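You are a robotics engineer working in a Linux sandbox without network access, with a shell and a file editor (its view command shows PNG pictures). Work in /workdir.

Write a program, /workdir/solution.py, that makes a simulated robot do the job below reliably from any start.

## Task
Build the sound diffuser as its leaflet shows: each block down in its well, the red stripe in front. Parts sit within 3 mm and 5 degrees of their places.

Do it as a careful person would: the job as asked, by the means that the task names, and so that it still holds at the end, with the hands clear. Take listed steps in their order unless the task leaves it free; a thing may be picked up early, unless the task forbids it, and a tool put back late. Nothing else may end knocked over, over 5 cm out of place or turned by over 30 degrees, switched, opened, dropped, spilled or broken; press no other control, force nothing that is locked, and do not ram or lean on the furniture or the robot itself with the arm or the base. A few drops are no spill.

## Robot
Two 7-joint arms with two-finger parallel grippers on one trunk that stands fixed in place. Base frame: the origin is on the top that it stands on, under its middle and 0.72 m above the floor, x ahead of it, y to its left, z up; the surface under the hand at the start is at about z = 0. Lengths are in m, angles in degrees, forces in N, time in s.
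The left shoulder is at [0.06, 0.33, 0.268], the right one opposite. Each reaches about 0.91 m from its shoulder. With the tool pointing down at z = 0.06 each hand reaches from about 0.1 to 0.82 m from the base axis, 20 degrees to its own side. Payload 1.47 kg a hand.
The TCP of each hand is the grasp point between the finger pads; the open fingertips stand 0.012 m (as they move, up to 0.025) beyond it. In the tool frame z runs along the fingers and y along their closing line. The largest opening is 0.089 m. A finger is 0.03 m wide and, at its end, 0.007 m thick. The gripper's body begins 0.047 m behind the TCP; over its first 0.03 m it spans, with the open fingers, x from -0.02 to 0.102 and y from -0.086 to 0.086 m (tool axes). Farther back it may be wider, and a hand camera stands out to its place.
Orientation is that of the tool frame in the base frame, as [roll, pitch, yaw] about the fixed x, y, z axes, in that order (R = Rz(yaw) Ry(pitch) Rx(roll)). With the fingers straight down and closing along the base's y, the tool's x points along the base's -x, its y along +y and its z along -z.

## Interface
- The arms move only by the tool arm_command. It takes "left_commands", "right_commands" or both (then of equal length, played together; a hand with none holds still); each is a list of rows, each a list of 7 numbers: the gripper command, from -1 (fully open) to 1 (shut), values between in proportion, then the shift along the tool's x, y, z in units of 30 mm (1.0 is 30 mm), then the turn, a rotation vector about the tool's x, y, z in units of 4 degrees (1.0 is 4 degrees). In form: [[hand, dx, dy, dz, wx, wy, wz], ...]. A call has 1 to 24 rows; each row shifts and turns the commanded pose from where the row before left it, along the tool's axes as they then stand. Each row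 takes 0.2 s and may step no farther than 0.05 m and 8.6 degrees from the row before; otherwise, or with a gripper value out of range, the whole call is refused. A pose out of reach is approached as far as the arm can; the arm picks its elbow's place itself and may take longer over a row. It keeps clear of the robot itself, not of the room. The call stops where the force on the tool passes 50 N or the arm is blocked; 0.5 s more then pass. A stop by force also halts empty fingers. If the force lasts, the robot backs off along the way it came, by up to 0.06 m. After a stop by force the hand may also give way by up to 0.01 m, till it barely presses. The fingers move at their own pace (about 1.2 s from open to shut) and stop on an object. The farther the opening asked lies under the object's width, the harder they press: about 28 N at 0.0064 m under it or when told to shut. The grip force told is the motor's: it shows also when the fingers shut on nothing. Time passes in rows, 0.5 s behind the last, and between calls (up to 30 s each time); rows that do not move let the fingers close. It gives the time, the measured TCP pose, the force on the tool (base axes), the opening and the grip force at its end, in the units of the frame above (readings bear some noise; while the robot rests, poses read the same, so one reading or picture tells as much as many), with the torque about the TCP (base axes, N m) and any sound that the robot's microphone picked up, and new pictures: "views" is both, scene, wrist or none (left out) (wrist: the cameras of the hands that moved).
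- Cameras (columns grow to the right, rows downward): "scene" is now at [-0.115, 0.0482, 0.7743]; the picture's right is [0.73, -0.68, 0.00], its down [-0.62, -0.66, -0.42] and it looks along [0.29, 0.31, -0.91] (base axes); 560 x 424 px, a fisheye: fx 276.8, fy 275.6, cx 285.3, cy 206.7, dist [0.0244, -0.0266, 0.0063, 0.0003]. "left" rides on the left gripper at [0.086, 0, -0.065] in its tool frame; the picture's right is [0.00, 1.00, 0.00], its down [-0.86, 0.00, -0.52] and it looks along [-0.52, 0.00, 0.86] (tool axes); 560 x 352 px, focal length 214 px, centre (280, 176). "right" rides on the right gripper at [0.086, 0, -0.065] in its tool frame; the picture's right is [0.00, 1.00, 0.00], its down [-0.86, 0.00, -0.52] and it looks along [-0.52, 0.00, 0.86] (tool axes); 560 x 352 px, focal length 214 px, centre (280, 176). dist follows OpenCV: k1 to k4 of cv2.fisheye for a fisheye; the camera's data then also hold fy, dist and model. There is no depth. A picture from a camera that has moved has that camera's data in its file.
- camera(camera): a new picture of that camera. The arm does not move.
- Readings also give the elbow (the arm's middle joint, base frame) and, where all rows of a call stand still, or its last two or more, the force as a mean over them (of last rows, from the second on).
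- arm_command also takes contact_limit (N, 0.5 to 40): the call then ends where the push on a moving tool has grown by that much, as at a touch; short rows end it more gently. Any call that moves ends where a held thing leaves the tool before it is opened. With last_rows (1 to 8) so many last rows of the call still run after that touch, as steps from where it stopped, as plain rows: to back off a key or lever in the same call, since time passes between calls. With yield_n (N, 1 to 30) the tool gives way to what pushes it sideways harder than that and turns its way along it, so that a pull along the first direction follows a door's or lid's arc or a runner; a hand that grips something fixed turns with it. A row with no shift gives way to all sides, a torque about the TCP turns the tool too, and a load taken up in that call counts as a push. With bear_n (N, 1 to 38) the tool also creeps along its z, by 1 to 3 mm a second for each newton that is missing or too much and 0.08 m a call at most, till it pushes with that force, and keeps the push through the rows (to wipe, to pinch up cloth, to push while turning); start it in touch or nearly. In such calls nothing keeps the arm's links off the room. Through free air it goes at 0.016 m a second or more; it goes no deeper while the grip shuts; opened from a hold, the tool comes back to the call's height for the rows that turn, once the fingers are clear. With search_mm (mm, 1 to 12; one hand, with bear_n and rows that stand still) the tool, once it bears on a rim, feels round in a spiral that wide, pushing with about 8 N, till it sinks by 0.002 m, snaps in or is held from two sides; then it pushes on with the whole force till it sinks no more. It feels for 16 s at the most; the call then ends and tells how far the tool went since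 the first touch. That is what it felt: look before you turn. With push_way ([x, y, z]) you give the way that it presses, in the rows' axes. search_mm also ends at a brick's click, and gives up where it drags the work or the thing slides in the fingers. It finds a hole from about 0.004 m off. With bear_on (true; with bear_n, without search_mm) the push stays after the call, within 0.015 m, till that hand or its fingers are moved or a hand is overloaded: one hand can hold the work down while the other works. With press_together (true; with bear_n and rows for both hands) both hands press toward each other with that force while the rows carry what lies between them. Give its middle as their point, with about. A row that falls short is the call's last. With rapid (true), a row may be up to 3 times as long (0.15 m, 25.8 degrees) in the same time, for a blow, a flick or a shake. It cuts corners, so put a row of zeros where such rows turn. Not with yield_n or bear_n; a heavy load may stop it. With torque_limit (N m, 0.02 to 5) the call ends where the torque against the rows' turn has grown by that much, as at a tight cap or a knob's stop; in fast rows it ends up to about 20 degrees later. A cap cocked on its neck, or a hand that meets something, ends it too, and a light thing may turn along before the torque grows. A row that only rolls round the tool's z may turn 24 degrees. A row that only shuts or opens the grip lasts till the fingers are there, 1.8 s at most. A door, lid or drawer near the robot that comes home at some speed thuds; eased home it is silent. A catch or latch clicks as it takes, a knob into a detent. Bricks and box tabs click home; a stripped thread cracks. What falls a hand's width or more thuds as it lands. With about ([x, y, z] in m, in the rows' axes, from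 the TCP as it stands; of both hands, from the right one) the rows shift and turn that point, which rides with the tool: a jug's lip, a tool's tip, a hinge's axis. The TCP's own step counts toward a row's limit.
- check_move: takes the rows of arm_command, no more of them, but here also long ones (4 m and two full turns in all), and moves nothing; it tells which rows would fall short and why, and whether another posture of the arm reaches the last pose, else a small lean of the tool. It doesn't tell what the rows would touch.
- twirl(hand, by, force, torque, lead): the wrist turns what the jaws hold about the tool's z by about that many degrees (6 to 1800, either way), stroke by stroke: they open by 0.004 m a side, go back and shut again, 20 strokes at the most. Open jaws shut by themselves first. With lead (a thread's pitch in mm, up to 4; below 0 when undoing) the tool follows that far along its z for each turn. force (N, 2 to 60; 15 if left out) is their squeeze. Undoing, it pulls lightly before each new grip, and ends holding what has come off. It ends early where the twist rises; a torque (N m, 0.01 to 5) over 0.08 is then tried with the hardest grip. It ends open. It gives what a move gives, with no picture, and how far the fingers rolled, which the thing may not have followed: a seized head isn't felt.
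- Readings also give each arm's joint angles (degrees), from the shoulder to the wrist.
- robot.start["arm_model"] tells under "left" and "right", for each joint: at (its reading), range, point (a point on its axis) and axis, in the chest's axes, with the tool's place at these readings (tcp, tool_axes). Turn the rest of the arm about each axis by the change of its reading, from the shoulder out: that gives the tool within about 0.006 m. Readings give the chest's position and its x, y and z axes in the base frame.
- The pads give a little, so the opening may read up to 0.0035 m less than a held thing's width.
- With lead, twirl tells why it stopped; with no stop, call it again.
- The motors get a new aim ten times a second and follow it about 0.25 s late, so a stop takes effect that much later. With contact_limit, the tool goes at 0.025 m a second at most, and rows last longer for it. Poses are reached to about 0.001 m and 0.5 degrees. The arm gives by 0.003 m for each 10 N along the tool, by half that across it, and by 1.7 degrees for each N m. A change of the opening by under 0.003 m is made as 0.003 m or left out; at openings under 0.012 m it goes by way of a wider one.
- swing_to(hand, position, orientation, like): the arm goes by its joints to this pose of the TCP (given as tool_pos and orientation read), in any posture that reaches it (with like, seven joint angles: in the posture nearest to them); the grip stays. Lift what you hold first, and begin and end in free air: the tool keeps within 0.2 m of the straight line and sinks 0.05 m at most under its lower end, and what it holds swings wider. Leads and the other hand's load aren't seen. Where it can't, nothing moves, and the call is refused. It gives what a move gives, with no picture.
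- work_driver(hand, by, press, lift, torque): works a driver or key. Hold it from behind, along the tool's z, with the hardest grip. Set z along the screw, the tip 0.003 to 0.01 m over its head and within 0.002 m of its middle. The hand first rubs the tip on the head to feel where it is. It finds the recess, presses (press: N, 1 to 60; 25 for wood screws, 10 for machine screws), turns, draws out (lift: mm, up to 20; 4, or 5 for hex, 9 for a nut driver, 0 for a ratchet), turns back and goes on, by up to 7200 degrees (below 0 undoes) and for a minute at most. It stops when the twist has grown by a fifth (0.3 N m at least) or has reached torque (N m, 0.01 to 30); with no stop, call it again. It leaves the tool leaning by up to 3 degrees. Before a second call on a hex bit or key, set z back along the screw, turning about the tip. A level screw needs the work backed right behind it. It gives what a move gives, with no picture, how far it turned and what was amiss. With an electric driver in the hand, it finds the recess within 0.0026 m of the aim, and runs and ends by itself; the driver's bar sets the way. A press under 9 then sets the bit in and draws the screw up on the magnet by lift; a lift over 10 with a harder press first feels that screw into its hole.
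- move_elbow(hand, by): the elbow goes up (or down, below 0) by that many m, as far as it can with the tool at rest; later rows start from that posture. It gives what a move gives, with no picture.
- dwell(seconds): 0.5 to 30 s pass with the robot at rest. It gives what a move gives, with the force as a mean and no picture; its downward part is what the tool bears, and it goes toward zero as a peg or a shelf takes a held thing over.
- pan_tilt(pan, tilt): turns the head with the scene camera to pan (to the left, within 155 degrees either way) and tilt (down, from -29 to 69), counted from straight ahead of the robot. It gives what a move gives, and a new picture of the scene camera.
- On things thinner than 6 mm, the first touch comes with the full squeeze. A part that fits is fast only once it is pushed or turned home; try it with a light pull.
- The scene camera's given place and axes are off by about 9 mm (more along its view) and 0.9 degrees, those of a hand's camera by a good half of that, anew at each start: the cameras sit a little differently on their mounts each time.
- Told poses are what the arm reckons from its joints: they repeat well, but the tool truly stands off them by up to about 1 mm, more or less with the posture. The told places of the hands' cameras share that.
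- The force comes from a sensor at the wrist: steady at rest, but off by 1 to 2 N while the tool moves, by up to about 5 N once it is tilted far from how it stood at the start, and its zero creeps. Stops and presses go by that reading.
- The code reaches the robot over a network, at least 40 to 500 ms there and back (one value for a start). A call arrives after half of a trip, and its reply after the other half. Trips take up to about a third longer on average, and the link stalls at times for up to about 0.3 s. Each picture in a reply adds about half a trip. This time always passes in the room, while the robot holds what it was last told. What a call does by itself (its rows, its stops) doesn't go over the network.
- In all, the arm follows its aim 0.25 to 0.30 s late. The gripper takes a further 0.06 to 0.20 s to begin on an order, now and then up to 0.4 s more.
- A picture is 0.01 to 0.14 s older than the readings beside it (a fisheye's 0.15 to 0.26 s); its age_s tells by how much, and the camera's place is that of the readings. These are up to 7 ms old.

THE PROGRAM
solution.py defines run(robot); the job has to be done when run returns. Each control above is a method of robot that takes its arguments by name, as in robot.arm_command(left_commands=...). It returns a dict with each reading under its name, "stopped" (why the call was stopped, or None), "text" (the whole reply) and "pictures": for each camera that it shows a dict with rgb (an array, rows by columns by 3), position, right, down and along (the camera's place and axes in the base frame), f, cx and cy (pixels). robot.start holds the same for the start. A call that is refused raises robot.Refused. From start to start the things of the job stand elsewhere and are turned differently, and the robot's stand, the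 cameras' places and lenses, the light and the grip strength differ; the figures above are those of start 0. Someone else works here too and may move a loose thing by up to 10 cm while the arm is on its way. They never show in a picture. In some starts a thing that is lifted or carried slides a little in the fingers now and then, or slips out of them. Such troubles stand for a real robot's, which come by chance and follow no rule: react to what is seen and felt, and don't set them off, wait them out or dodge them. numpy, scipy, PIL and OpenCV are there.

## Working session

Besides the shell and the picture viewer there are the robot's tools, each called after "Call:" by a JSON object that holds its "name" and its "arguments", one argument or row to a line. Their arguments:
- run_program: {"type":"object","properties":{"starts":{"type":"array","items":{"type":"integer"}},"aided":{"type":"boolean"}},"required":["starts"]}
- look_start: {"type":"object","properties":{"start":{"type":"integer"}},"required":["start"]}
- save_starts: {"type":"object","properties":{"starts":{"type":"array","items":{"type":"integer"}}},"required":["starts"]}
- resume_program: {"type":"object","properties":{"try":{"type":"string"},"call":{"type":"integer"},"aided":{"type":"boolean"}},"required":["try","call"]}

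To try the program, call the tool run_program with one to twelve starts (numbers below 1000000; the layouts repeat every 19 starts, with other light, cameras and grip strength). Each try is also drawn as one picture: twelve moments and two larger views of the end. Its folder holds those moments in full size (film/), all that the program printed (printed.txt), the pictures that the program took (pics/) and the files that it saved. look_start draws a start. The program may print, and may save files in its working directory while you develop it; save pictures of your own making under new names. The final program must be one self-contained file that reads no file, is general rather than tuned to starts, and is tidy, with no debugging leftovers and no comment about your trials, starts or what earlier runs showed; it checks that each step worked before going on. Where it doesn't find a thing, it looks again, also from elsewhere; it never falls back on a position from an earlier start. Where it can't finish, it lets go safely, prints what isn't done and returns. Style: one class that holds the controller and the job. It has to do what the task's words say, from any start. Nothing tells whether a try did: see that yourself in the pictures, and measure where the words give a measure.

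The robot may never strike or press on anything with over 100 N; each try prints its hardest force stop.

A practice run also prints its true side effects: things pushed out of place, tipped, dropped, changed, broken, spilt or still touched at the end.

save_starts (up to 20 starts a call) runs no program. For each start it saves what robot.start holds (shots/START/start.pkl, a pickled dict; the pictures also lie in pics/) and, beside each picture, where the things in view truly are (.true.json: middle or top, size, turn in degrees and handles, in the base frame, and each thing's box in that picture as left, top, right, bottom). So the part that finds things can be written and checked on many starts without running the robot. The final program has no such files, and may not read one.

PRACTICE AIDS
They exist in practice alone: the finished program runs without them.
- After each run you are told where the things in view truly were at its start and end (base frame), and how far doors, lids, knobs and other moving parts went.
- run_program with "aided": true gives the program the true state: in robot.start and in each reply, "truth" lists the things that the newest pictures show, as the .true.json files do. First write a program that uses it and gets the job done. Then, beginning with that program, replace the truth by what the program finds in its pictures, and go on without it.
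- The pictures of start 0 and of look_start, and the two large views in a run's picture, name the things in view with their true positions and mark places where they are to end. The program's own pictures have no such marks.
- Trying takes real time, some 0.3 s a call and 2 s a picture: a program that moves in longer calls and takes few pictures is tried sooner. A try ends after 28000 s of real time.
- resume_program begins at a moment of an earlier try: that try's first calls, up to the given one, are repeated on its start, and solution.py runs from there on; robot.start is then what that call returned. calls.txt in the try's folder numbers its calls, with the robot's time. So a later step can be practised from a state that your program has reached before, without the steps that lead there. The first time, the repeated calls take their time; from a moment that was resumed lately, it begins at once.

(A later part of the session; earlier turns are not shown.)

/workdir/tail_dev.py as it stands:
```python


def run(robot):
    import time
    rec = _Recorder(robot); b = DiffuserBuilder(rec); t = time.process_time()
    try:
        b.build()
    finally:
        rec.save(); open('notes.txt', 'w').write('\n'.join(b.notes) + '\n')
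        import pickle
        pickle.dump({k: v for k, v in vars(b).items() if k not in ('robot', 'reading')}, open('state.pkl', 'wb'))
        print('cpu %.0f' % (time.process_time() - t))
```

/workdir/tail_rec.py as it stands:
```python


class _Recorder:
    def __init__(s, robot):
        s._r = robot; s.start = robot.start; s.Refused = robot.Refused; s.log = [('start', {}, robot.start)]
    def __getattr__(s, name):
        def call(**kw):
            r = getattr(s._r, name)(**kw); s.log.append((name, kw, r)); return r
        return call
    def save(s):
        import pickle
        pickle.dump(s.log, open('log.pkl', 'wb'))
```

View /workdir/tmp/a.png

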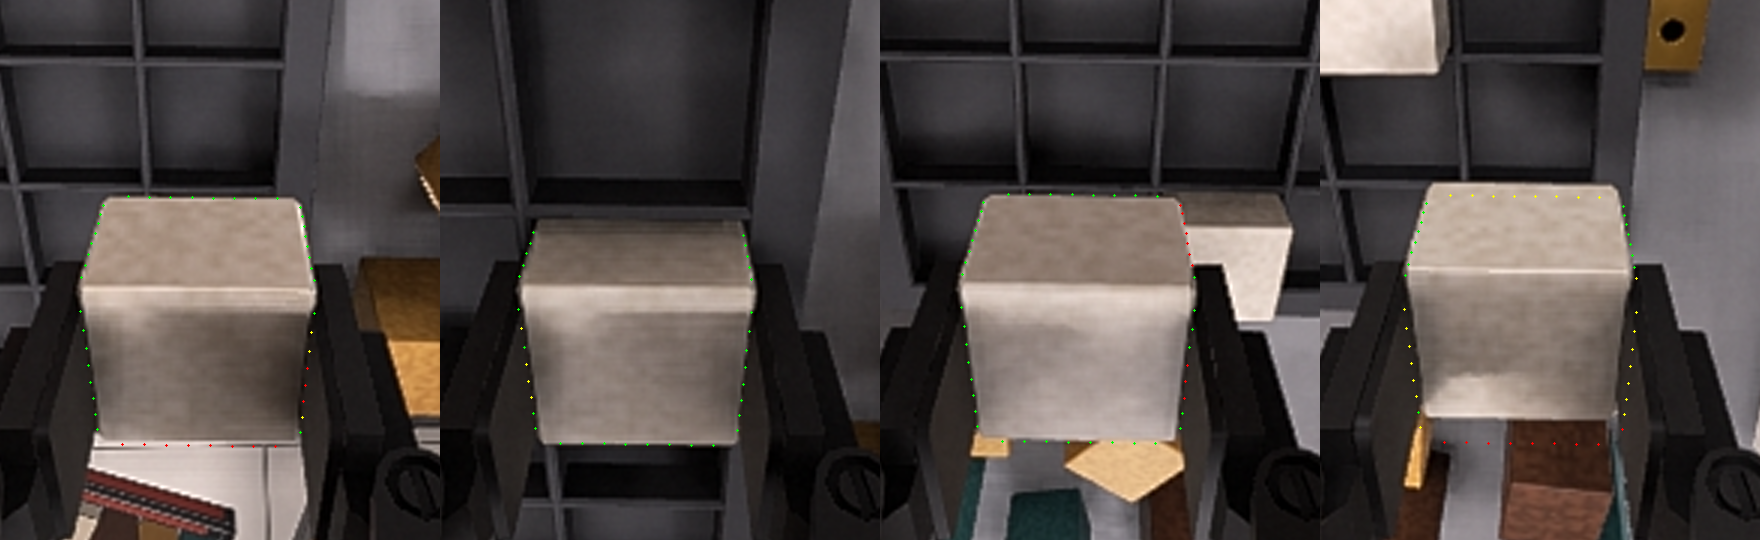

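```bash
cd /workdir && ls && wc -l src/*.py && cat mk.sh && cat src/p1_head.py src/p2_init.py
```

```text
base_dev.py
calls.py
colstat.py
devlib.py
devview.py
fit0.py
fit1.py
kin_dev.py
main.py
mk.sh
pics
runs
shots
solution.py
src
start0
t1.py
t10.py
t11.py
t12.py
t13.py
t2.py
t3.py
t4.py
t5.py
t6.py
t7.py
t8.py
t9.py
tail_collect.py
tail_dev.py
tail_rec.py
tmp
tools_mont.py
zoom.py
  284 src/p1_head.py
   26 src/p2_init.py
  208 src/p3_see.py
  174 src/p4_find.py
  176 src/p5_arm.py
  128 src/p6_plan.py
  320 src/p7_job.py
 1316 total
cd /workdir; python3 -c "import devview" && cat main.py tail_rec.py tail_dev.py > solution.py
"""Build the sound diffuser: read the leaflet's plan, then seat the blocks, lowest colour first.

One arm does the job with its hand camera. Board, leaflet and blocks are kept as boxes that are
fitted to the edges in the pictures, and every move is checked against those boxes.
Poses are 4 x 4 matrices in the base frame; lengths are in m and angles in radians.
"""
import contextlib
import functools
import itertools
from types import SimpleNamespace as Record

import cv2
import numpy as np
from numpy.linalg import inv, norm
from scipy import ndimage
from scipy.spatial.transform import Rotation

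# Pixel classes. The block colours stand in the order of the leaflet's steps.
UNKNOWN, TABLE, DARK, RED, WHITE, YELLOW, BROWN, TEAL = range(8)
BOARD = "dark or red"
NAMES = {WHITE: "white", YELLOW: "yellow", BROWN: "brown", TEAL: "teal"}
HEIGHTS = {WHITE: 0.030, YELLOW: 0.052, BROWN: 0.074, TEAL: 0.096}
WIDTH = 0.040
BEVEL = 0.0003                  # how far a block's outline lies inside its sharp box

# The board's frame: origin on the table under its middle, x to the right, y away from the stripe.
BOARD_HALF, RIM, FLOOR = 0.1, 0.038, 0.026
PITCH, WELL_HALF, WALL_TOP = 0.044, 0.0205, 0.037
STRIPE_HALF, STRIPE_Y = 0.07, (-0.099, -0.091)
WELLS = list(itertools.product(range(4), repeat=2))         # (column, row), row 0 at the stripe

# The leaflet's frame: origin under the middle of its lower edge, x to the right, y to its back.
SHEET_WIDTH, SHEET_HEIGHT, SHEET_FOOT, SHEET_LEAN = 0.42, 0.297, 0.005, np.radians(30)
PLAN_MIDDLE, PLAN_HALF = np.array([0.1255, 0.057]), 0.046    # the view from above, on the sheet

HANDS = ("left", "right")
BOARD_SCORE = 0.28              # the least match that counts as a sighting of the board
FULL_OPENING = 0.089
SURVEY_HEIGHT = 0.31            # the fingertips pass over the leaflets at this height
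MAX_STRETCH = 0.638             # from the shoulder to the wrist
MAX_ROLL = np.radians(160)      # beyond this the arm swings its elbow out to spare the last joint
LEAST_GAP, AMPLE_GAP = 0.0028, 0.012
OPENINGS = (0.064, 0.050)
GRIP_DEPTHS = {WHITE: (0.0145, 0.011), YELLOW: (0.028, 0.018, 0.014), BROWN: (0.028, 0.018, 0.014),
               TEAL: (0.028, 0.018, 0.014)}
TILTS = [0] + [side * tilt for tilt in (7, 14, 22, 30, 40, 50, 60, 75, 90) for side in (-1, 1)]      # in degrees
MAX_LEAN, INSERTION_LEAN = np.radians(62), np.radians(20)
TOUCH, PUSH = 5.0, 10.0          # N: what counts as a touch, and the push that seats a block
SEATED_WITHIN = 0.0025
MAX_STEPS, MAX_TROUBLES = 160, 25
LEVEL = 0.012                   # the layers of the grid in which blocks are sought
POINTS_PER_EDGE = 8             # points on one edge err together
SQUARE = np.array([[-1, -1], [1, -1], [1, 1], [-1, 1]])
UP = np.array([0.0, 0.0, 1.0])
DOWNWARD = np.diag([1.0, -1.0, -1.0, 1.0])
TABLE_TOP = Record(pose=np.column_stack([np.eye(4, 3), [0, 0, -1, 1]]), half=np.array([2.0, 2.0, 1.0]))

# How far a fit may shift and turn a thing, along and about x, y and z.
ON_TABLE = np.array([0.02, 0.02, 1e-6, 1e-6, 1e-6, 0.5])
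UP_AND_DOWN = np.array([0.0003, 0.0003, 0.01, 0.003, 0.003, 0.003])
ANY_WAY = np.array([0.02, 0.02, 0.02, 0.5, 0.5, 0.5])
IN_HAND = np.array([0.01, 0.001, 0.01, 0.005, 0.3, 0.005])
ON_MOUNT = np.array([0.005, 0.005, 0.008, 0.012, 0.012, 0.012])


class Trouble(Exception):
    """A step did not work out; the scene has to be looked at anew."""


def make_pose(position=(0, 0, 0), rotvec=(0, 0, 0)):
    pose = np.eye(4)
    pose[:3, :3] = Rotation.from_rotvec(np.array(rotvec, float)).as_matrix()
    pose[:3, 3] = position
    return pose


def shifted(pose, shift):
    return make_pose(shift) @ pose


def apply(pose, points):
    return np.asarray(points) @ pose[:3, :3].T + pose[:3, 3]


def unit(vectors):
    return vectors / np.maximum(norm(vectors, axis=-1, keepdims=True), 1e-12)


def wrap(angle):
    return (angle + np.pi) % (2 * np.pi) - np.pi


def yaw_of(pose):
    return np.arctan2(pose[1, 0], pose[0, 0])


def lean_of(tool):
    """The angle between the fingers and straight down."""
    return np.arccos(np.clip(-tool[2, 2], -1, 1))


def rotvec_of(pose):
    return Rotation.from_matrix(pose[:3, :3]).as_rotvec()


def difference(first, second):
    """Distance and angle between two poses."""
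    step = inv(first) @ second
    return norm(step[:3, 3]), norm(rotvec_of(step))


def make_box(pose, half):
    return Record(pose=pose, half=np.array(half, float))


def make_block(colour, pose):
    """A block, with the well that it is seated in, if any, and how often it has been put aside."""
    return Record(pose=pose, half=np.array([WIDTH, WIDTH, HEIGHTS[colour]]) / 2, colour=colour, well=None, moves=0)


def height_span(box):
    reach = np.abs(box.pose[2, :3]) @ box.half
    return box.pose[2, 3] - reach, box.pose[2, 3] + reach


def is_on_table(block):
    """Whether the block rests on the table with one of its faces."""
    return abs(height_span(block)[0]) < 0.001 and np.abs(block.pose[2, :3]).max() > 0.9999


def stack(boxes):
    return np.array([box.pose for box in boxes]), np.array([box.half for box in boxes])


def box_gaps(poses, halves, boxes):
    """Gap from each given box to each of boxes along the best separating axis; below 0 they overlap."""
    others, other_halves = stack(boxes)
    turn = np.einsum("nji,mjk->nmik", poses[:, :3, :3], others[:, :3, :3])
    offset = np.einsum("nji,nmj->nmi", poses[:, :3, :3], others[None, :, :3, 3] - poses[:, None, :3, 3])
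    own, theirs = np.broadcast_to(np.eye(3), turn.shape), turn.swapaxes(2, 3)
    crossed = np.cross(own[:, :, :, None], theirs[:, :, None]).reshape(*turn.shape[:2], 9, 3)
    axes = unit(np.concatenate([own, theirs, crossed + 1e-9 * UP], axis=2))
    gaps = (np.abs(axes @ offset[..., None]) - np.abs(axes) @ halves[:, None, :, None]
            - np.abs(axes @ turn) @ other_halves[None, :, :, None])
    return gaps[..., 0].max(axis=2)


def point_gaps(points, boxes):
    """Distance from each point to each box."""
    poses, halves = stack(boxes)
    local = np.einsum("mji,nmj->nmi", poses[:, :3, :3], points[:, None] - poses[None, :, :3, 3])
    return norm(np.maximum(np.abs(local) - halves, 0), axis=2)


def first_hit(origin, rays, boxes, grow=0.0):
    """Where each ray first enters one of the boxes, in units of its own length; inf if nowhere."""
    if not boxes:
        return np.full(len(rays), np.inf)
    poses, halves = stack(boxes)
    start = np.einsum("mji,mj->mi", poses[:, :3, :3], origin - poses[:, :3, 3])[:, None]
    slope = 1 / (rays @ poses[:, :3, :3] + 1e-12)
    middle, spread = -start * slope, (halves[:, None] + grow) * np.abs(slope)
    enter, leave = (middle - spread).max(axis=2), (middle + spread).min(axis=2)
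    return np.where((enter < leave) & (enter > 0), enter, np.inf).min(axis=0)


def fingertip_reach(opening):
    """How far the fingertips stand beyond the TCP: the fingers swing on 55 mm links."""
    return np.sqrt(0.055 ** 2 - (opening / 2 - 0.009) ** 2) - 0.030


def hand_shape(opening):
    """The gripper as boxes in the tool frame: fingers, knuckles, body, wrist and, last, the camera."""
    tip, pad = fingertip_reach(opening), opening / 2
    spans = []
    for side in (-1, 1):
        for thickness, front, back in ((0.010, 0.0, 0.012), (0.017, 0.012, 0.034), (0.036, 0.034, 0.07)):
            spans.append([(-0.016, 0.016), sorted((side * pad, side * (pad + thickness))), (tip - back, tip - front)])
    knuckles = max(pad + 0.04, 0.055)
    spans += [[(-0.02, 0.02), (-knuckles, knuckles), (-0.08, -0.045)],
              [(-0.04, 0.04), (-0.06, 0.06), (-0.15, -0.075)],
              [(-0.05, 0.05), (-0.05, 0.05), (-0.3, -0.15)],
              [(0.03, 0.105), (-0.028, 0.028), (-0.15, -0.046)]]
    return [make_box(make_pose(span.mean(axis=1)), np.ptp(span, axis=1) / 2) for span in np.array(spans)]


def on_sheet(points):
    """Points on the leaflet's sheet (right, up) in the leaflet's frame."""
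    right, up = np.moveaxis(np.asarray(points, float), -1, 0)
    return np.stack([right, up * np.sin(SHEET_LEAN), SHEET_FOOT + up * np.cos(SHEET_LEAN)], axis=-1)


def well_middle(well):
    return (np.array(well) - 1.5) * PITCH


def edge_samples(start, end, inward, count):
    """Rows of (point, direction, way to the inner side) along an edge, leaving out its ends."""
    start, end = np.array(start, float), np.array(end, float)
    points = start + np.linspace(0.12, 0.88, count)[:, None] * (end - start)
    return np.hstack([points, np.tile([*unit(end - start), *inward], (count, 1))])


def block_outline(half, eye, count=8):
    """The outline of a block as seen from eye, in the block's frame."""
    edges = []
    for along, first, second in ((0, 1, 2), (1, 0, 2), (2, 0, 1)):
        for signs in SQUARE:
            if np.sum(signs * eye[[first, second]] > half[[first, second]]) == 1:
                middle, reach = np.zeros(3), np.eye(3)[along] * half
                middle[[first, second]] = signs * (half[[first, second]] - BEVEL)
                edges.append(edge_samples(middle - reach, middle + reach, unit(-middle), count))
    return np.vstack(edges) if edges else np.zeros((0, 9))


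def board_outline(eye):
    """The board's outer edge and the edges of its shaded well walls as seen from eye, dark side in."""
    outer, walls = [], []
    for first, second in zip(SQUARE, np.roll(SQUARE, -1, axis=0)):
        outward = np.append((first + second) / 2, 0)
        facing = eye @ outward - BOARD_HALF
        if not -0.005 < facing < 0.02:
            outer.append(edge_samples([*first * BOARD_HALF, RIM], [*second * BOARD_HALF, RIM],
                                      -UP if facing > 0 else -outward, 24))
        for well in WELLS:
            middle = well_middle(well)
            slant = (WELL_HALF + (middle - eye[:2]) @ outward[:2]) / (eye[2] - RIM)
            if slant > 0.2:
                ends = middle + first * WELL_HALF, middle + second * WELL_HALF
                walls.append(edge_samples([*ends[0], WALL_TOP], [*ends[1], WALL_TOP], -UP, 4))
                foot = edge_samples([*ends[0], FLOOR], [*ends[1], FLOOR], UP, 4)
                at_rim = foot[:, :2] + (eye[:2] - foot[:, :2]) * (RIM - FLOOR) / (eye[2] - FLOOR)
                walls.append(foot[np.abs(at_rim - middle).max(axis=1) < WELL_HALF - 0.001])
    return np.vstack(outer), np.vstack(walls)


def polygon_outline(corners, count):
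    """The edges of a flat polygon, inner side in."""
    middle = np.mean(corners, axis=0)
    return np.vstack([edge_samples(start, end, unit(middle - (start + end) / 2), count)
                      for start, end in zip(corners, np.roll(corners, -1, axis=0))])


def sample(image, pixels, interpolation=cv2.INTER_LINEAR):
    """The image's values at a two-dimensional array of (column, row) positions; 0 outside."""
    return cv2.remap(image, pixels.astype(np.float32), None, interpolation)


def chroma(rgb):
    """Logarithmic red-to-green ratio, green-to-blue ratio and brightness."""
    red, green, blue = np.moveaxis(np.log(rgb + 4), -1, 0)
    return np.stack([red - green, green - blue, green], axis=-1)


def colour_classes(tint):
    """Classes of chroma values that are given relative to the table."""
    warm, sunny, light = np.moveaxis(tint, -1, 0)
    return np.select(
        [warm < -0.15,
         (sunny > 0.25) & (sunny > 1.2 * warm),
         (warm > 0.4) & (sunny < 0.35 * warm),
         (warm > 0.17) & (light < 0.15) & (sunny > 0.25 * warm),
         (light > 0.42) | ((warm + sunny + 0.18 * np.maximum(light, 0) > 0.09) & (light > -1.0)),
         light < -0.45],
        [TEAL, YELLOW, RED, BROWN, WHITE, DARK], TABLE).astype(np.uint8)


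def robust_step(rows, errors, scale, offset, freedom):
    """One Gauss-Newton step for pixel errors, with outliers damped and the total offset held near 0."""
    step = np.zeros(len(freedom))
    for _ in range(3):
        weights = 1 / (1 + ((errors - rows @ step) / scale) ** 2) / scale ** 2 / POINTS_PER_EDGE
        step = np.linalg.solve((rows.T * weights) @ rows + np.diag(freedom ** -2.0),
                               (rows.T * weights) @ errors - offset / freedom ** 2)
    return step


def nudged(pose, step):
    """The pose shifted by step[:3] and turned about its own origin by step[3:], in base axes."""
    moved = make_pose(pose[:3, 3] + step[:3], step[3:])
    moved[:3, :3] = moved[:3, :3] @ pose[:3, :3]
    return moved


class DiffuserBuilder:
    """The controller and the job."""

    def __init__(self, robot):
        self.robot = robot
        self.reading = robot.start
        self.arms = robot.start["arm_model"]
        self.chest = np.array(robot.start["chest position"])
        self.hand = None
        self.grip = -1.0
        self.mount = np.eye(4)          # the hand camera's true pose in its told one
        self.board = None
        self.leaflet = None
        self.plan = None                # well -> colour
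        self.blocks = []                # all known blocks but the one in the hand
        self.held = None                # the block in the hand; its pose is in the tool frame
        self.spots = None               # places on the table where a block may be set down
        self.misses = []                # tool poses at which a grasp failed
        self.jams = []                  # wells that a block did not go into

        self.stations = 0               # how many further places have been looked from
        self.keep_away = []             # blocks that the held one has been taken away from
        self.dead_ends = []             # colours of which no block could be taken
        self.given_up = []
        self.notes = []
        self.debug2 = []
```

```bash
cd /workdir && cat src/p3_see.py src/p4_find.py
```

```text
    # ------------------------------------------------------------------ pictures

    def tool_pose(self, hand=None):
        hand = hand or self.hand
        turn = Rotation.from_euler("xyz", self.reading[hand + "_orientation"], degrees=True)
        return make_pose(self.reading[hand + "_tool_pos"], turn.as_rotvec())

    def new_view(self, hand=None):
        """The hand camera's picture in the last reading, with its pixels classed."""
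        hand = hand or self.hand
        picture = self.reading["pictures"][hand]
        axes = Rotation.from_matrix(np.column_stack([picture["right"], picture["down"], picture["along"]]))
        rgb = np.asarray(picture["rgb"], np.float32)
        view = Record(told=make_pose(picture["position"], axes.as_rotvec()), f=picture["f"],
                      centre=np.array([picture["cx"], picture["cy"]]) - 0.5, tool=self.tool_pose(hand),
                      opening=self.reading[hand + "_opening"], rgb=rgb)
        self.class_pixels(view)
        return view

    def camera(self, view):
        return view.told @ self.mount

    def project(self, view, points):
        local = apply(inv(self.camera(view)), points)
        return view.centre + view.f * local[..., :2] / np.maximum(local[..., 2:], 1e-3)

    def rays(self, view, pixels):
        flat = (pixels - view.centre) / view.f
        return np.concatenate([flat, np.ones_like(flat[..., :1])], axis=-1) @ self.camera(view)[:3, :3].T

    def covered(self, view, boxes, grow):
        """The mask of the pixels in which these boxes appear."""
        height, width = view.rgb.shape[:2]
        pixels = np.moveaxis(np.mgrid[1.5:height:4, 1.5:width:4][::-1], 0, -1)
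        hits = first_hit(self.camera(view)[:3, 3], self.rays(view, pixels).reshape(-1, 3), boxes, grow)
        mask = np.isfinite(hits).reshape(pixels.shape[:2]).astype(np.uint8)
        return cv2.resize(mask, (width, height), interpolation=cv2.INTER_NEAREST) > 0

    def class_pixels(self, view):
        """Class the pixels by their colour against the grey table; hand and leaflet are left unknown."""
        own = [make_box(view.tool @ part.pose, part.half) for part in hand_shape(view.opening)[:-1]]
        carried = [] if self.held is None else [make_box(view.tool @ self.held.pose, self.held.half)]
        hand = self.covered(view, own + carried, 0.006)
        leaflet = self.covered(view, self.leaflet_boxes(), 0.006)
        tint = chroma(cv2.GaussianBlur(view.rgb, (0, 0), 0.8))
        ground = ~hand & ~leaflet & (tint[..., 2] > np.log(45))
        if self.board is not None:
            around = make_box(self.board, [0.4, 0.3, 0.001])
            ground &= self.covered(view, [around], 0.0) & ~self.covered(view, [self.board_box()], 0.005)
        values = tint[ground][::5] if ground.sum() > 2000 else tint[~hand][::5]
        grey = np.zeros(2)
        for radius in (0.2, 0.12, 0.08, 0.05, 0.04, 0.04):
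            distance = norm(values[:, :2] - grey, axis=1)
            near = values[distance <= max(radius, np.percentile(distance, 5))]
            grey = np.median(near[:, :2], axis=0)
        tint -= np.append(grey, np.percentile(near[:, 2], 60)).astype(np.float32)
        view.all_classes = colour_classes(tint)
        black = cv2.dilate((view.all_classes == DARK).astype(np.uint8), np.ones((9, 9))) > 0
        hand &= black | self.covered(view, own[-3:] + carried, 0.006)
        view.classes = np.where(hand | leaflet, UNKNOWN, view.all_classes).astype(np.uint8)
        view.clear = (~hand).astype(np.uint8)
        coloured = cv2.morphologyEx((view.all_classes >= WHITE).astype(np.uint8), cv2.MORPH_OPEN, np.ones((4, 4)))
        view.bare = view.clear & (1 - cv2.dilate(coloured, np.ones((5, 5))))
        sharp = cv2.GaussianBlur(view.rgb, (0, 0), 0.5)
        view.maps = {DARK: -np.sqrt(sharp.mean(axis=2) / 64), RED: (sharp[..., 0] - sharp[..., 1]) / 128}
        view.maps.update({colour: (view.all_classes == colour).astype(np.float32) for colour in NAMES})
        view.maps[BOARD] = np.isin(view.all_classes, (DARK, RED)).astype(np.float32)
        view.contrast = np.dstack([view.maps[DARK], (sharp[..., :2] - sharp[..., 1:]) / 64])

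    def board_box(self):
        return make_box(shifted(self.board, UP * RIM / 2), [BOARD_HALF, BOARD_HALF, RIM / 2])

    def leaflet_boxes(self, grow=0.0):
        """The leaflet's sheet, with some thickness behind it, once it has been found."""
        if self.leaflet is None:
            return []
        sheet = make_pose(on_sheet([0, SHEET_HEIGHT / 2]), [-SHEET_LEAN, 0, 0]) @ make_pose([0, 0.003, 0])
        return [make_box(self.leaflet @ sheet, np.array([SHEET_WIDTH / 2, 0.003, SHEET_HEIGHT / 2]) + grow)]

    def in_sight(self, view, points, boxes, grow=0.0015):
        """Which points lie in the picture with none of these boxes before them."""
        eye = self.camera(view)[:3, 3]
        pixels = self.project(view, points)
        inside = np.all((pixels > 4) & (pixels < np.array(view.rgb.shape[1::-1]) - 5), axis=1)
        return inside & (first_hit(eye, points - eye, boxes, grow) > 1)

    # ------------------------------------------------------------------ fitting shapes to edges

    def find_edges(self, view, pose, edges, kind, reach, hiders, usable):
        """Look across a thing's expected edges for the step into the class kind.

        Returns, for the edge points in sight: their place, the pixels gained per metre of their
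        shift, the pixel error, and whether a step was found there.
        """
        points = apply(pose, edges[:, :3])
        pixels = self.project(view, points)
        keep = self.in_sight(view, points, hiders)
        if keep.any():
            keep &= sample(usable, pixels[None], cv2.INTER_NEAREST)[0] > 0
        if not keep.any():
            return Record(points=np.zeros((0, 3)), gain=np.zeros((0, 3)), error=np.zeros(0), found=np.zeros(0, bool))
        points, pixels, edges = points[keep], pixels[keep], edges[keep]
        slopes = np.stack([self.project(view, points + 1e-4 * axis) - pixels for axis in np.eye(3)], axis=2) / 1e-4
        along = np.einsum("nij,nj->ni", slopes, edges[:, 3:6] @ pose[:3, :3].T)
        inward = np.einsum("nij,nj->ni", slopes, edges[:, 6:] @ pose[:3, :3].T)
        across = unit(along[:, ::-1] * [1, -1])
        across *= np.where(np.sum(across * inward, axis=1) < 0, -1, 1)[:, None]
        offsets = np.arange(-reach - 3, reach + 3.1, 0.5)
        lines = pixels[:, None] + offsets[None, :, None] * across[:, None]

        def profile(image):
            return sum(sample(image, lines + side * unit(along)[:, None]) for side in (-1, 0, 1)) / 3

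        values = profile(view.maps[kind])
        if kind not in (DARK, RED):
            step = ndimage.correlate1d(values, np.sign(np.arange(-6, 7)) / 6, axis=1, mode="nearest")
            strength = norm(ndimage.gaussian_filter1d(profile(view.contrast), 1.2, axis=1, order=1), axis=2)
            score = np.clip(step, 0, 0.6) * (strength + 0.003)
            good = step > 0.45
        else:
            score = ndimage.gaussian_filter1d(values, 1.2, axis=1, order=1, mode="nearest")
            good = score > (0.03 if kind == RED else 0.008)
        nearness = np.exp(-0.5 * (offsets / reach) ** 2) * (np.abs(offsets) <= reach)
        best = np.clip(np.argmax(score * nearness, axis=1), 1, len(offsets) - 2)
        index = np.arange(len(best))
        before, peak, after = (score[index, best + side] for side in (-1, 0, 1))
        fraction = np.clip((after - before) / np.maximum(2 * (2 * peak - before - after), 1e-9), -1, 1)
        return Record(points=points, gain=np.einsum("ni,nij->nj", across, slopes),
                      error=offsets[best] + 0.5 * fraction, found=good[index, best])

    @staticmethod
    def agreement(matches, tolerance=1.3):
        """The share of the edge points that lie on an edge of the picture, and their number."""
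        hits = np.concatenate([match.found & (np.abs(match.error) < tolerance) for match in matches])
        return hits.sum() / max(len(hits), 1), len(hits)

    @staticmethod
    def pose_rows(match, origin):
        """How the found edge points' pixels follow a shift and a turn about origin."""
        return np.hstack([match.gain, np.cross(match.points - origin, match.gain)])[match.found]

    def fit(self, pose, measure, freedom, reaches, axes=np.eye(3)):
        """Move a pose until the edges that measure(pose, reach) expects lie on those in the pictures."""
        basis, offset = np.kron(np.eye(2), axes), np.zeros(6)
        for reach in reaches:
            matches = measure(pose, reach)
            rows = np.vstack([self.pose_rows(match, pose[:3, 3]) for match in matches]) @ basis
            errors = np.concatenate([match.error[match.found] for match in matches])
            step = robust_step(rows, errors, max(0.6, reach / 4), offset, freedom)
            pose, offset = nudged(pose, basis @ step), offset + step
        return pose

    def hiders(self, view, but=None):
        """The known things that may hide others in a view."""
        boxes = [block for block in self.blocks if block is not but] + self.leaflet_boxes()
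        if self.held is not None and self.held is not but:
            boxes.append(make_box(view.tool @ self.held.pose, self.held.half + 0.004))
        return boxes

    def board_edges(self, view, pose, reach):
        """Matches for the board's stripe, outer edge and well walls; in a wide search, stripe and silhouette."""
        eye = apply(inv(pose), self.camera(view)[:3, 3])
        corners = np.column_stack([SQUARE[:, 0] * STRIPE_HALF, np.repeat(STRIPE_Y, 2), np.full(4, RIM)])
        stripe = polygon_outline(corners, 12)
        parts = [(stripe[np.abs(stripe[:, 3]) > 0.5], RED)]
        if reach > 5:
            middle, half = UP * 0.023, np.array([BOARD_HALF, BOARD_HALF, RIM - 0.023])
            parts.append((block_outline(half, eye - middle, 24) + np.pad(middle, (0, 6)), BOARD))
        else:
            parts += [(edges, DARK) for edges in board_outline(eye)]
        return [self.find_edges(view, pose, edges, kind, reach, self.hiders(view), view.bare) for edges, kind in parts]

    def block_edges(self, view, block, pose, reach):
        outline = block_outline(block.half, apply(inv(pose), self.camera(view)[:3, 3]))
        board = make_box(shifted(self.board_box().pose, -0.002 * UP), self.board_box().half)
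        usable = view.all_classes if block is self.held else view.classes
        return self.find_edges(view, pose, outline, block.colour, reach, self.hiders(view, block) + [board], usable)

    def fit_block(self, block, pose, views, freedom, reaches, axes=np.eye(3)):
        """The block's fitted pose, the share of its outline that agrees, and the points in sight."""
        def measure(pose, reach):
            return [self.block_edges(view, block, pose, reach) for view in views]

        pose = self.fit(pose, measure, freedom, reaches, axes)
        return (pose, *self.agreement(measure(pose, 3)))

    def fit_board(self, pose, views, reaches):
        def measure(pose, reach):
            return [match for view in views for match in self.board_edges(view, pose, reach)]

        return self.fit(pose, measure, ON_TABLE, reaches)

    def calibrate(self, views):
        """Fit the camera's place on its mount together with the board's pose."""
        offset, freedom = np.zeros(12), np.concatenate([ON_TABLE, ON_MOUNT])
        for reach in (16, 12, 8, 6, 5, 4, 3, 3, 2, 2):
            rows, errors = [], []
            for view in views:
                camera = self.camera(view)
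                for match in self.board_edges(view, self.board, reach):
                    of_camera = -self.pose_rows(match, camera[:3, 3]) @ np.kron(np.eye(2), camera[:3, :3])
                    rows.append(np.hstack([self.pose_rows(match, self.board[:3, 3]), of_camera]))
                    errors.append(match.error[match.found])
            offset[6:] = [*self.mount[:3, 3], *rotvec_of(self.mount)]
            step = robust_step(np.vstack(rows), np.concatenate(errors), max(0.6, reach / 4), offset, freedom)
            self.board = nudged(self.board, step[:6])
            self.mount = self.mount @ make_pose(step[6:9], step[9:])


    # ------------------------------------------------------------------ finding the things

    def spot_board(self, views):
        """The best match for the board's dark square and red stripe in these views: its score and pose."""
        cell = 0.005
        grid = np.moveaxis(np.mgrid[0.0:0.95:cell, -0.9:0.9:cell, RIM:RIM + cell / 2:cell][..., 0], 0, -1)
        classes = np.array([sample(view.classes, self.project(view, grid), cv2.INTER_NEAREST) for view in views])
        seen = np.maximum(np.sum(classes != UNKNOWN, axis=0), 1).astype(np.float32)
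        dark = (np.sum(classes == DARK, axis=0) - np.sum(classes == TABLE, axis=0)) / seen
        red = np.sum(classes == RED, axis=0) / seen
        offsets, guesses = np.moveaxis(np.mgrid[-34:35, -34:35, 0:1][..., 0], 0, -1) * cell, []
        for yaw in np.radians(np.arange(0, 360, 6)):
            x, y, _ = np.moveaxis(apply(make_pose(rotvec=-yaw * UP), offsets), -1, 0)
            edge = np.maximum(np.abs(x), np.abs(y)) - BOARD_HALF
            stripe = (np.abs(x) < STRIPE_HALF) & (np.abs(y - np.mean(STRIPE_Y)) < 0.005)
            rim, surround = (edge > -0.015) & (edge < 0) & ~stripe, (edge > 0.005) & (edge < 0.02)
            frame = cv2.filter2D(dark, -1, rim / rim.sum() - surround / surround.sum())
            score = np.maximum(frame, 0) * np.sqrt(np.abs(cv2.filter2D(red, -1, stripe / stripe.sum())))
            guesses.append((score.max(), make_pose(grid.reshape(-1, 3)[score.argmax()] - RIM * UP, yaw * UP)))
        return max(guesses, key=lambda guess: guess[0])

    def board_shows(self, pose, views, tolerance=1.5):
        """Whether the board's outline and its stripe lie in these views where this pose puts them."""
        stripe, outer, walls = zip(*(self.board_edges(view, pose, 4) for view in views))
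        outer_share, outer_count = self.agreement(stripe + outer, tolerance)
        wall_share, wall_count = self.agreement(walls, tolerance)
        self.debug = (outer_share, outer_count, wall_share, wall_count)
        return outer_share > 0.55 and outer_count > 15 and (wall_share > 0.75 or wall_count < 30)

    def leaflet_guesses(self, view):
        """Leaflet poses that would put the plan's frame on a dark quadrilateral of this view."""
        light = cv2.GaussianBlur(view.rgb.max(axis=2), (0, 0), 0.7)
        share = light / (cv2.dilate(light, np.ones((15, 15))) + 1)
        eye, frame = self.camera(view)[:3, 3], on_sheet(PLAN_MIDDLE + PLAN_HALF * SQUARE)
        model = (frame - frame.mean(axis=0))[:, :2] @ [1, 1j]
        for limit in (0.5, 0.65):
            for contour in cv2.findContours((share < limit).astype(np.uint8), cv2.RETR_LIST, cv2.CHAIN_APPROX_SIMPLE)[0]:
                hull = cv2.convexHull(contour, clockwise=True)
                corners = cv2.approxPolyDP(hull, 0.04 * cv2.arcLength(hull, True), True)[:, 0]
                if len(corners) != 4 or cv2.contourArea(hull) < 400:
                    continue
                for first in range(4):
                    rays = self.rays(view, np.roll(corners, first, axis=0))
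                    points = eye + rays * ((frame[:, 2] - eye[2]) / np.minimum(rays[:, 2], -1e-3))[:, None]
                    seen = (points - points.mean(axis=0))[:, :2] @ [1, 1j]
                    yaw = np.angle(seen @ model.conj())
                    if np.abs(seen - model * np.exp(1j * yaw)).max() < 0.012:
                        yield make_pose(points.mean(axis=0), yaw * UP) @ make_pose(-frame.mean(axis=0))

    def plan_edges(self, view, leaflet, reach):
        outline = polygon_outline(on_sheet(PLAN_MIDDLE + PLAN_HALF * SQUARE), 12)
        return self.find_edges(view, leaflet, outline, DARK, reach, [], view.clear)

    def read_plan(self, view, leaflet):
        """The colour for each well as this view shows it on the leaflet; None if it is not plain."""
        def tints(patches):
            points = apply(leaflet, on_sheet(PLAN_MIDDLE + np.array(patches) * PLAN_HALF / BOARD_HALF))
            return chroma(sample(view.rgb, self.project(view, points)).mean(axis=1))

        share, count = self.agreement([self.plan_edges(view, leaflet, 3)])
        if share < 0.75 or count < 48:
            return None
        turns = [make_pose(rotvec=quarter * np.pi / 2 * UP)[:2, :2] for quarter in range(4)]
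        stripe = np.column_stack([np.linspace(-0.8, 0.8, 15) * STRIPE_HALF, np.full(15, np.mean(STRIPE_Y))])
        redness = tints([stripe @ turn.T for turn in turns]) @ [1, -0.5, 0]
        front = turns[np.argmax(redness)]
        warm, sunny, light = tints([(well_middle(well) + 0.007 * SQUARE) @ front.T for well in WELLS]).T
        plan, margins = {}, [np.diff(np.sort(redness))[-1]]
        for colour, measure in ((TEAL, -warm), (BROWN, -light), (YELLOW, sunny)):
            ranked = sorted((index for index in range(16) if WELLS[index] not in plan), key=lambda index: -measure[index])
            plan.update({WELLS[index]: colour for index in ranked[:4]})
            margins.append(measure[ranked[3]] - measure[ranked[4]])
        self.debug = (share, np.argmax(redness), np.round(margins, 2))
        return {well: plan.get(well, WHITE) for well in WELLS} if min(margins) > 0.1 else None

    def spot_leaflet(self, views):
        """Find the leaflet by its plan and read that; returns whether both were done."""
        for view in views:
            for guess in self.leaflet_guesses(view):
                pose = self.fit(guess, lambda pose, reach: [self.plan_edges(view, pose, reach)], ON_TABLE, (5, 4, 3, 2))
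                plan = self.read_plan(view, pose)
                if plan:
                    self.leaflet, self.plan = pose, plan
                    return True
        return False

    def block_guesses(self, grid, classes, colour):
        """Poses, best first, at which a standing or lying block would fill what the views show in its colour."""
        votes = np.sum(classes == colour, axis=0)
        against = np.sum((classes != UNKNOWN) & (classes < WHITE), axis=0)
        filled = (np.maximum(votes - against, 0) / np.maximum(votes + against, 2.5)).astype(np.float32)
        cell = grid[0, 1, 0, 0] - grid[0, 0, 0, 0]
        offsets = np.moveaxis(np.mgrid[-15:16, -15:16, 0:1][..., 0], 0, -1) * cell
        on_board = point_gaps(grid[3].reshape(-1, 3), [self.board_box()]).reshape(grid.shape[1:3]) < 0.02
        guesses = []
        for tip, yaws in ((0, range(0, 90, 30)), (np.pi / 2, range(0, 180, 20))):
            for yaw in np.radians(yaws):
                block = make_block(colour, make_pose(rotvec=yaw * UP) @ make_pose(rotvec=[0, tip, 0]))
                gaps = point_gaps(offsets.reshape(-1, 3), [block]).reshape(offsets.shape[:2])
                inside, ring = gaps < 1e-6, (gaps > 0.006) & (gaps < 0.016)
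                height = 2 * height_span(block)[1]
                levels = int(height / LEVEL + 0.3)
                for base in range(len(grid) - levels - 1):
                    column = filled[base:base + levels].mean(axis=0) - 0.5 * filled[base + levels + 1]
                    score = cv2.filter2D(column, -1, inside / inside.sum() - ring / ring.sum())
                    score = score * on_board - 0.15 if base else score
                    for peak in zip(*np.nonzero((score > 0.2) & (score == cv2.dilate(score, np.ones((5, 5)))))):
                        middle = [*grid[0][peak][:2], base * LEVEL + height / 2]
                        guesses.append((score[peak], shifted(block.pose, middle)))
        return [pose for _, pose in sorted(guesses, key=lambda guess: -guess[0])]

    def best_block(self, colour, guesses, views):
        """The block, fitted from these guesses, whose outline agrees best; flat on the table is preferred."""
        standing = [guess for guess in guesses if guess[2, 2] > 0.9][:3]
        lying = [guess for guess in guesses if guess[2, 2] < 0.9][:4]
        tries = [(guess, ON_TABLE, 0.0) for guess in standing + lying if is_on_table(make_block(colour, guess))]
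        tries += [(guess, ANY_WAY, 0.12) for guess in standing[:2] + lying[:3]]
        best = None
        for guess, freedom, penalty in tries:
            block = make_block(colour, guess)
            block.pose, share, count = self.fit_block(block, guess, views, freedom, (7, 5, 4, 3, 2))
            block.share = share - penalty - 0.05 * (guess[2, 2] < 0.9)
            fits_in = box_gaps(*stack([block]), self.blocks + [TABLE_TOP]).min() > -0.006
            if fits_in and count > 30 and block.share > (best.share if best else 0.45):
                best = block
            if best and best.share > 0.82:
                break
        return best

    def spot_blocks(self, views):
        """Add the blocks that these views show to those that are known, up to four of a colour."""
        across = np.arange(-0.5, 0.5, 0.005)
        levels, x, y = np.meshgrid(np.arange(LEVEL / 2, 0.19, LEVEL), across, across, indexing="ij")
        grid = np.stack([x, y, levels], axis=-1) + self.board[:3, 3]
        classes = np.array([sample(view.classes, self.project(view, grid.reshape(-1, len(across), 3)), cv2.INTER_NEAREST)
                            for view in views]).reshape(len(views), *x.shape)
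        found = []
        for colour in reversed(NAMES):
            guesses = self.block_guesses(grid, classes, colour) if self.count(colour) < 4 else []
            for _ in range(10):
                if self.blocks:
                    guesses = [guess for guess in guesses if point_gaps(guess[None, :3, 3], self.blocks).min() > 0.008]
                if not guesses or self.count(colour) == 4:
                    break
                near = [norm(guess[:2, 3] - guesses[0][:2, 3]) < 0.025 for guess in guesses]
                group = list(itertools.compress(guesses, near))
                guesses = list(itertools.compress(guesses, np.logical_not(near)))
                block = self.best_block(colour, group, views)
                self.debug2.append((colour, group[0][:3,3].round(3), block and round(block.share,2)))
                if block:
                    self.blocks.append(block)
                    found.append((block, group))
        for block, group in found:          # once more, now that it is known what hides what
            self.forget(block)
            again = self.best_block(block.colour, [block.pose] + group, views)
            self.blocks += [again] if again and again.share > 0.55 else []

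    def forget(self, block):
        self.blocks = [other for other in self.blocks if other is not block]

    def count(self, colour):
        return sum(block.colour == colour for block in self.blocks + [self.held] if block)

    def colour_share(self, block, views):
        """How much of what should be seen of a block has its colour; 1 if little of it is in sight."""
        points = apply(block.pose, np.mgrid[-1:2, -1:2, -1:2].reshape(3, -1).T * (block.half - 0.006))
        classes = []
        for view in views:
            seen = self.in_sight(view, points, self.hiders(view, block) + [self.board_box()], 0.003)
            classes.append(sample(view.classes, self.project(view, points)[None], cv2.INTER_NEAREST)[0][seen])
        classes = np.concatenate(classes)
        classes = classes[classes != UNKNOWN]
        return np.mean(classes == block.colour) if len(classes) >= 8 else 1.0
```

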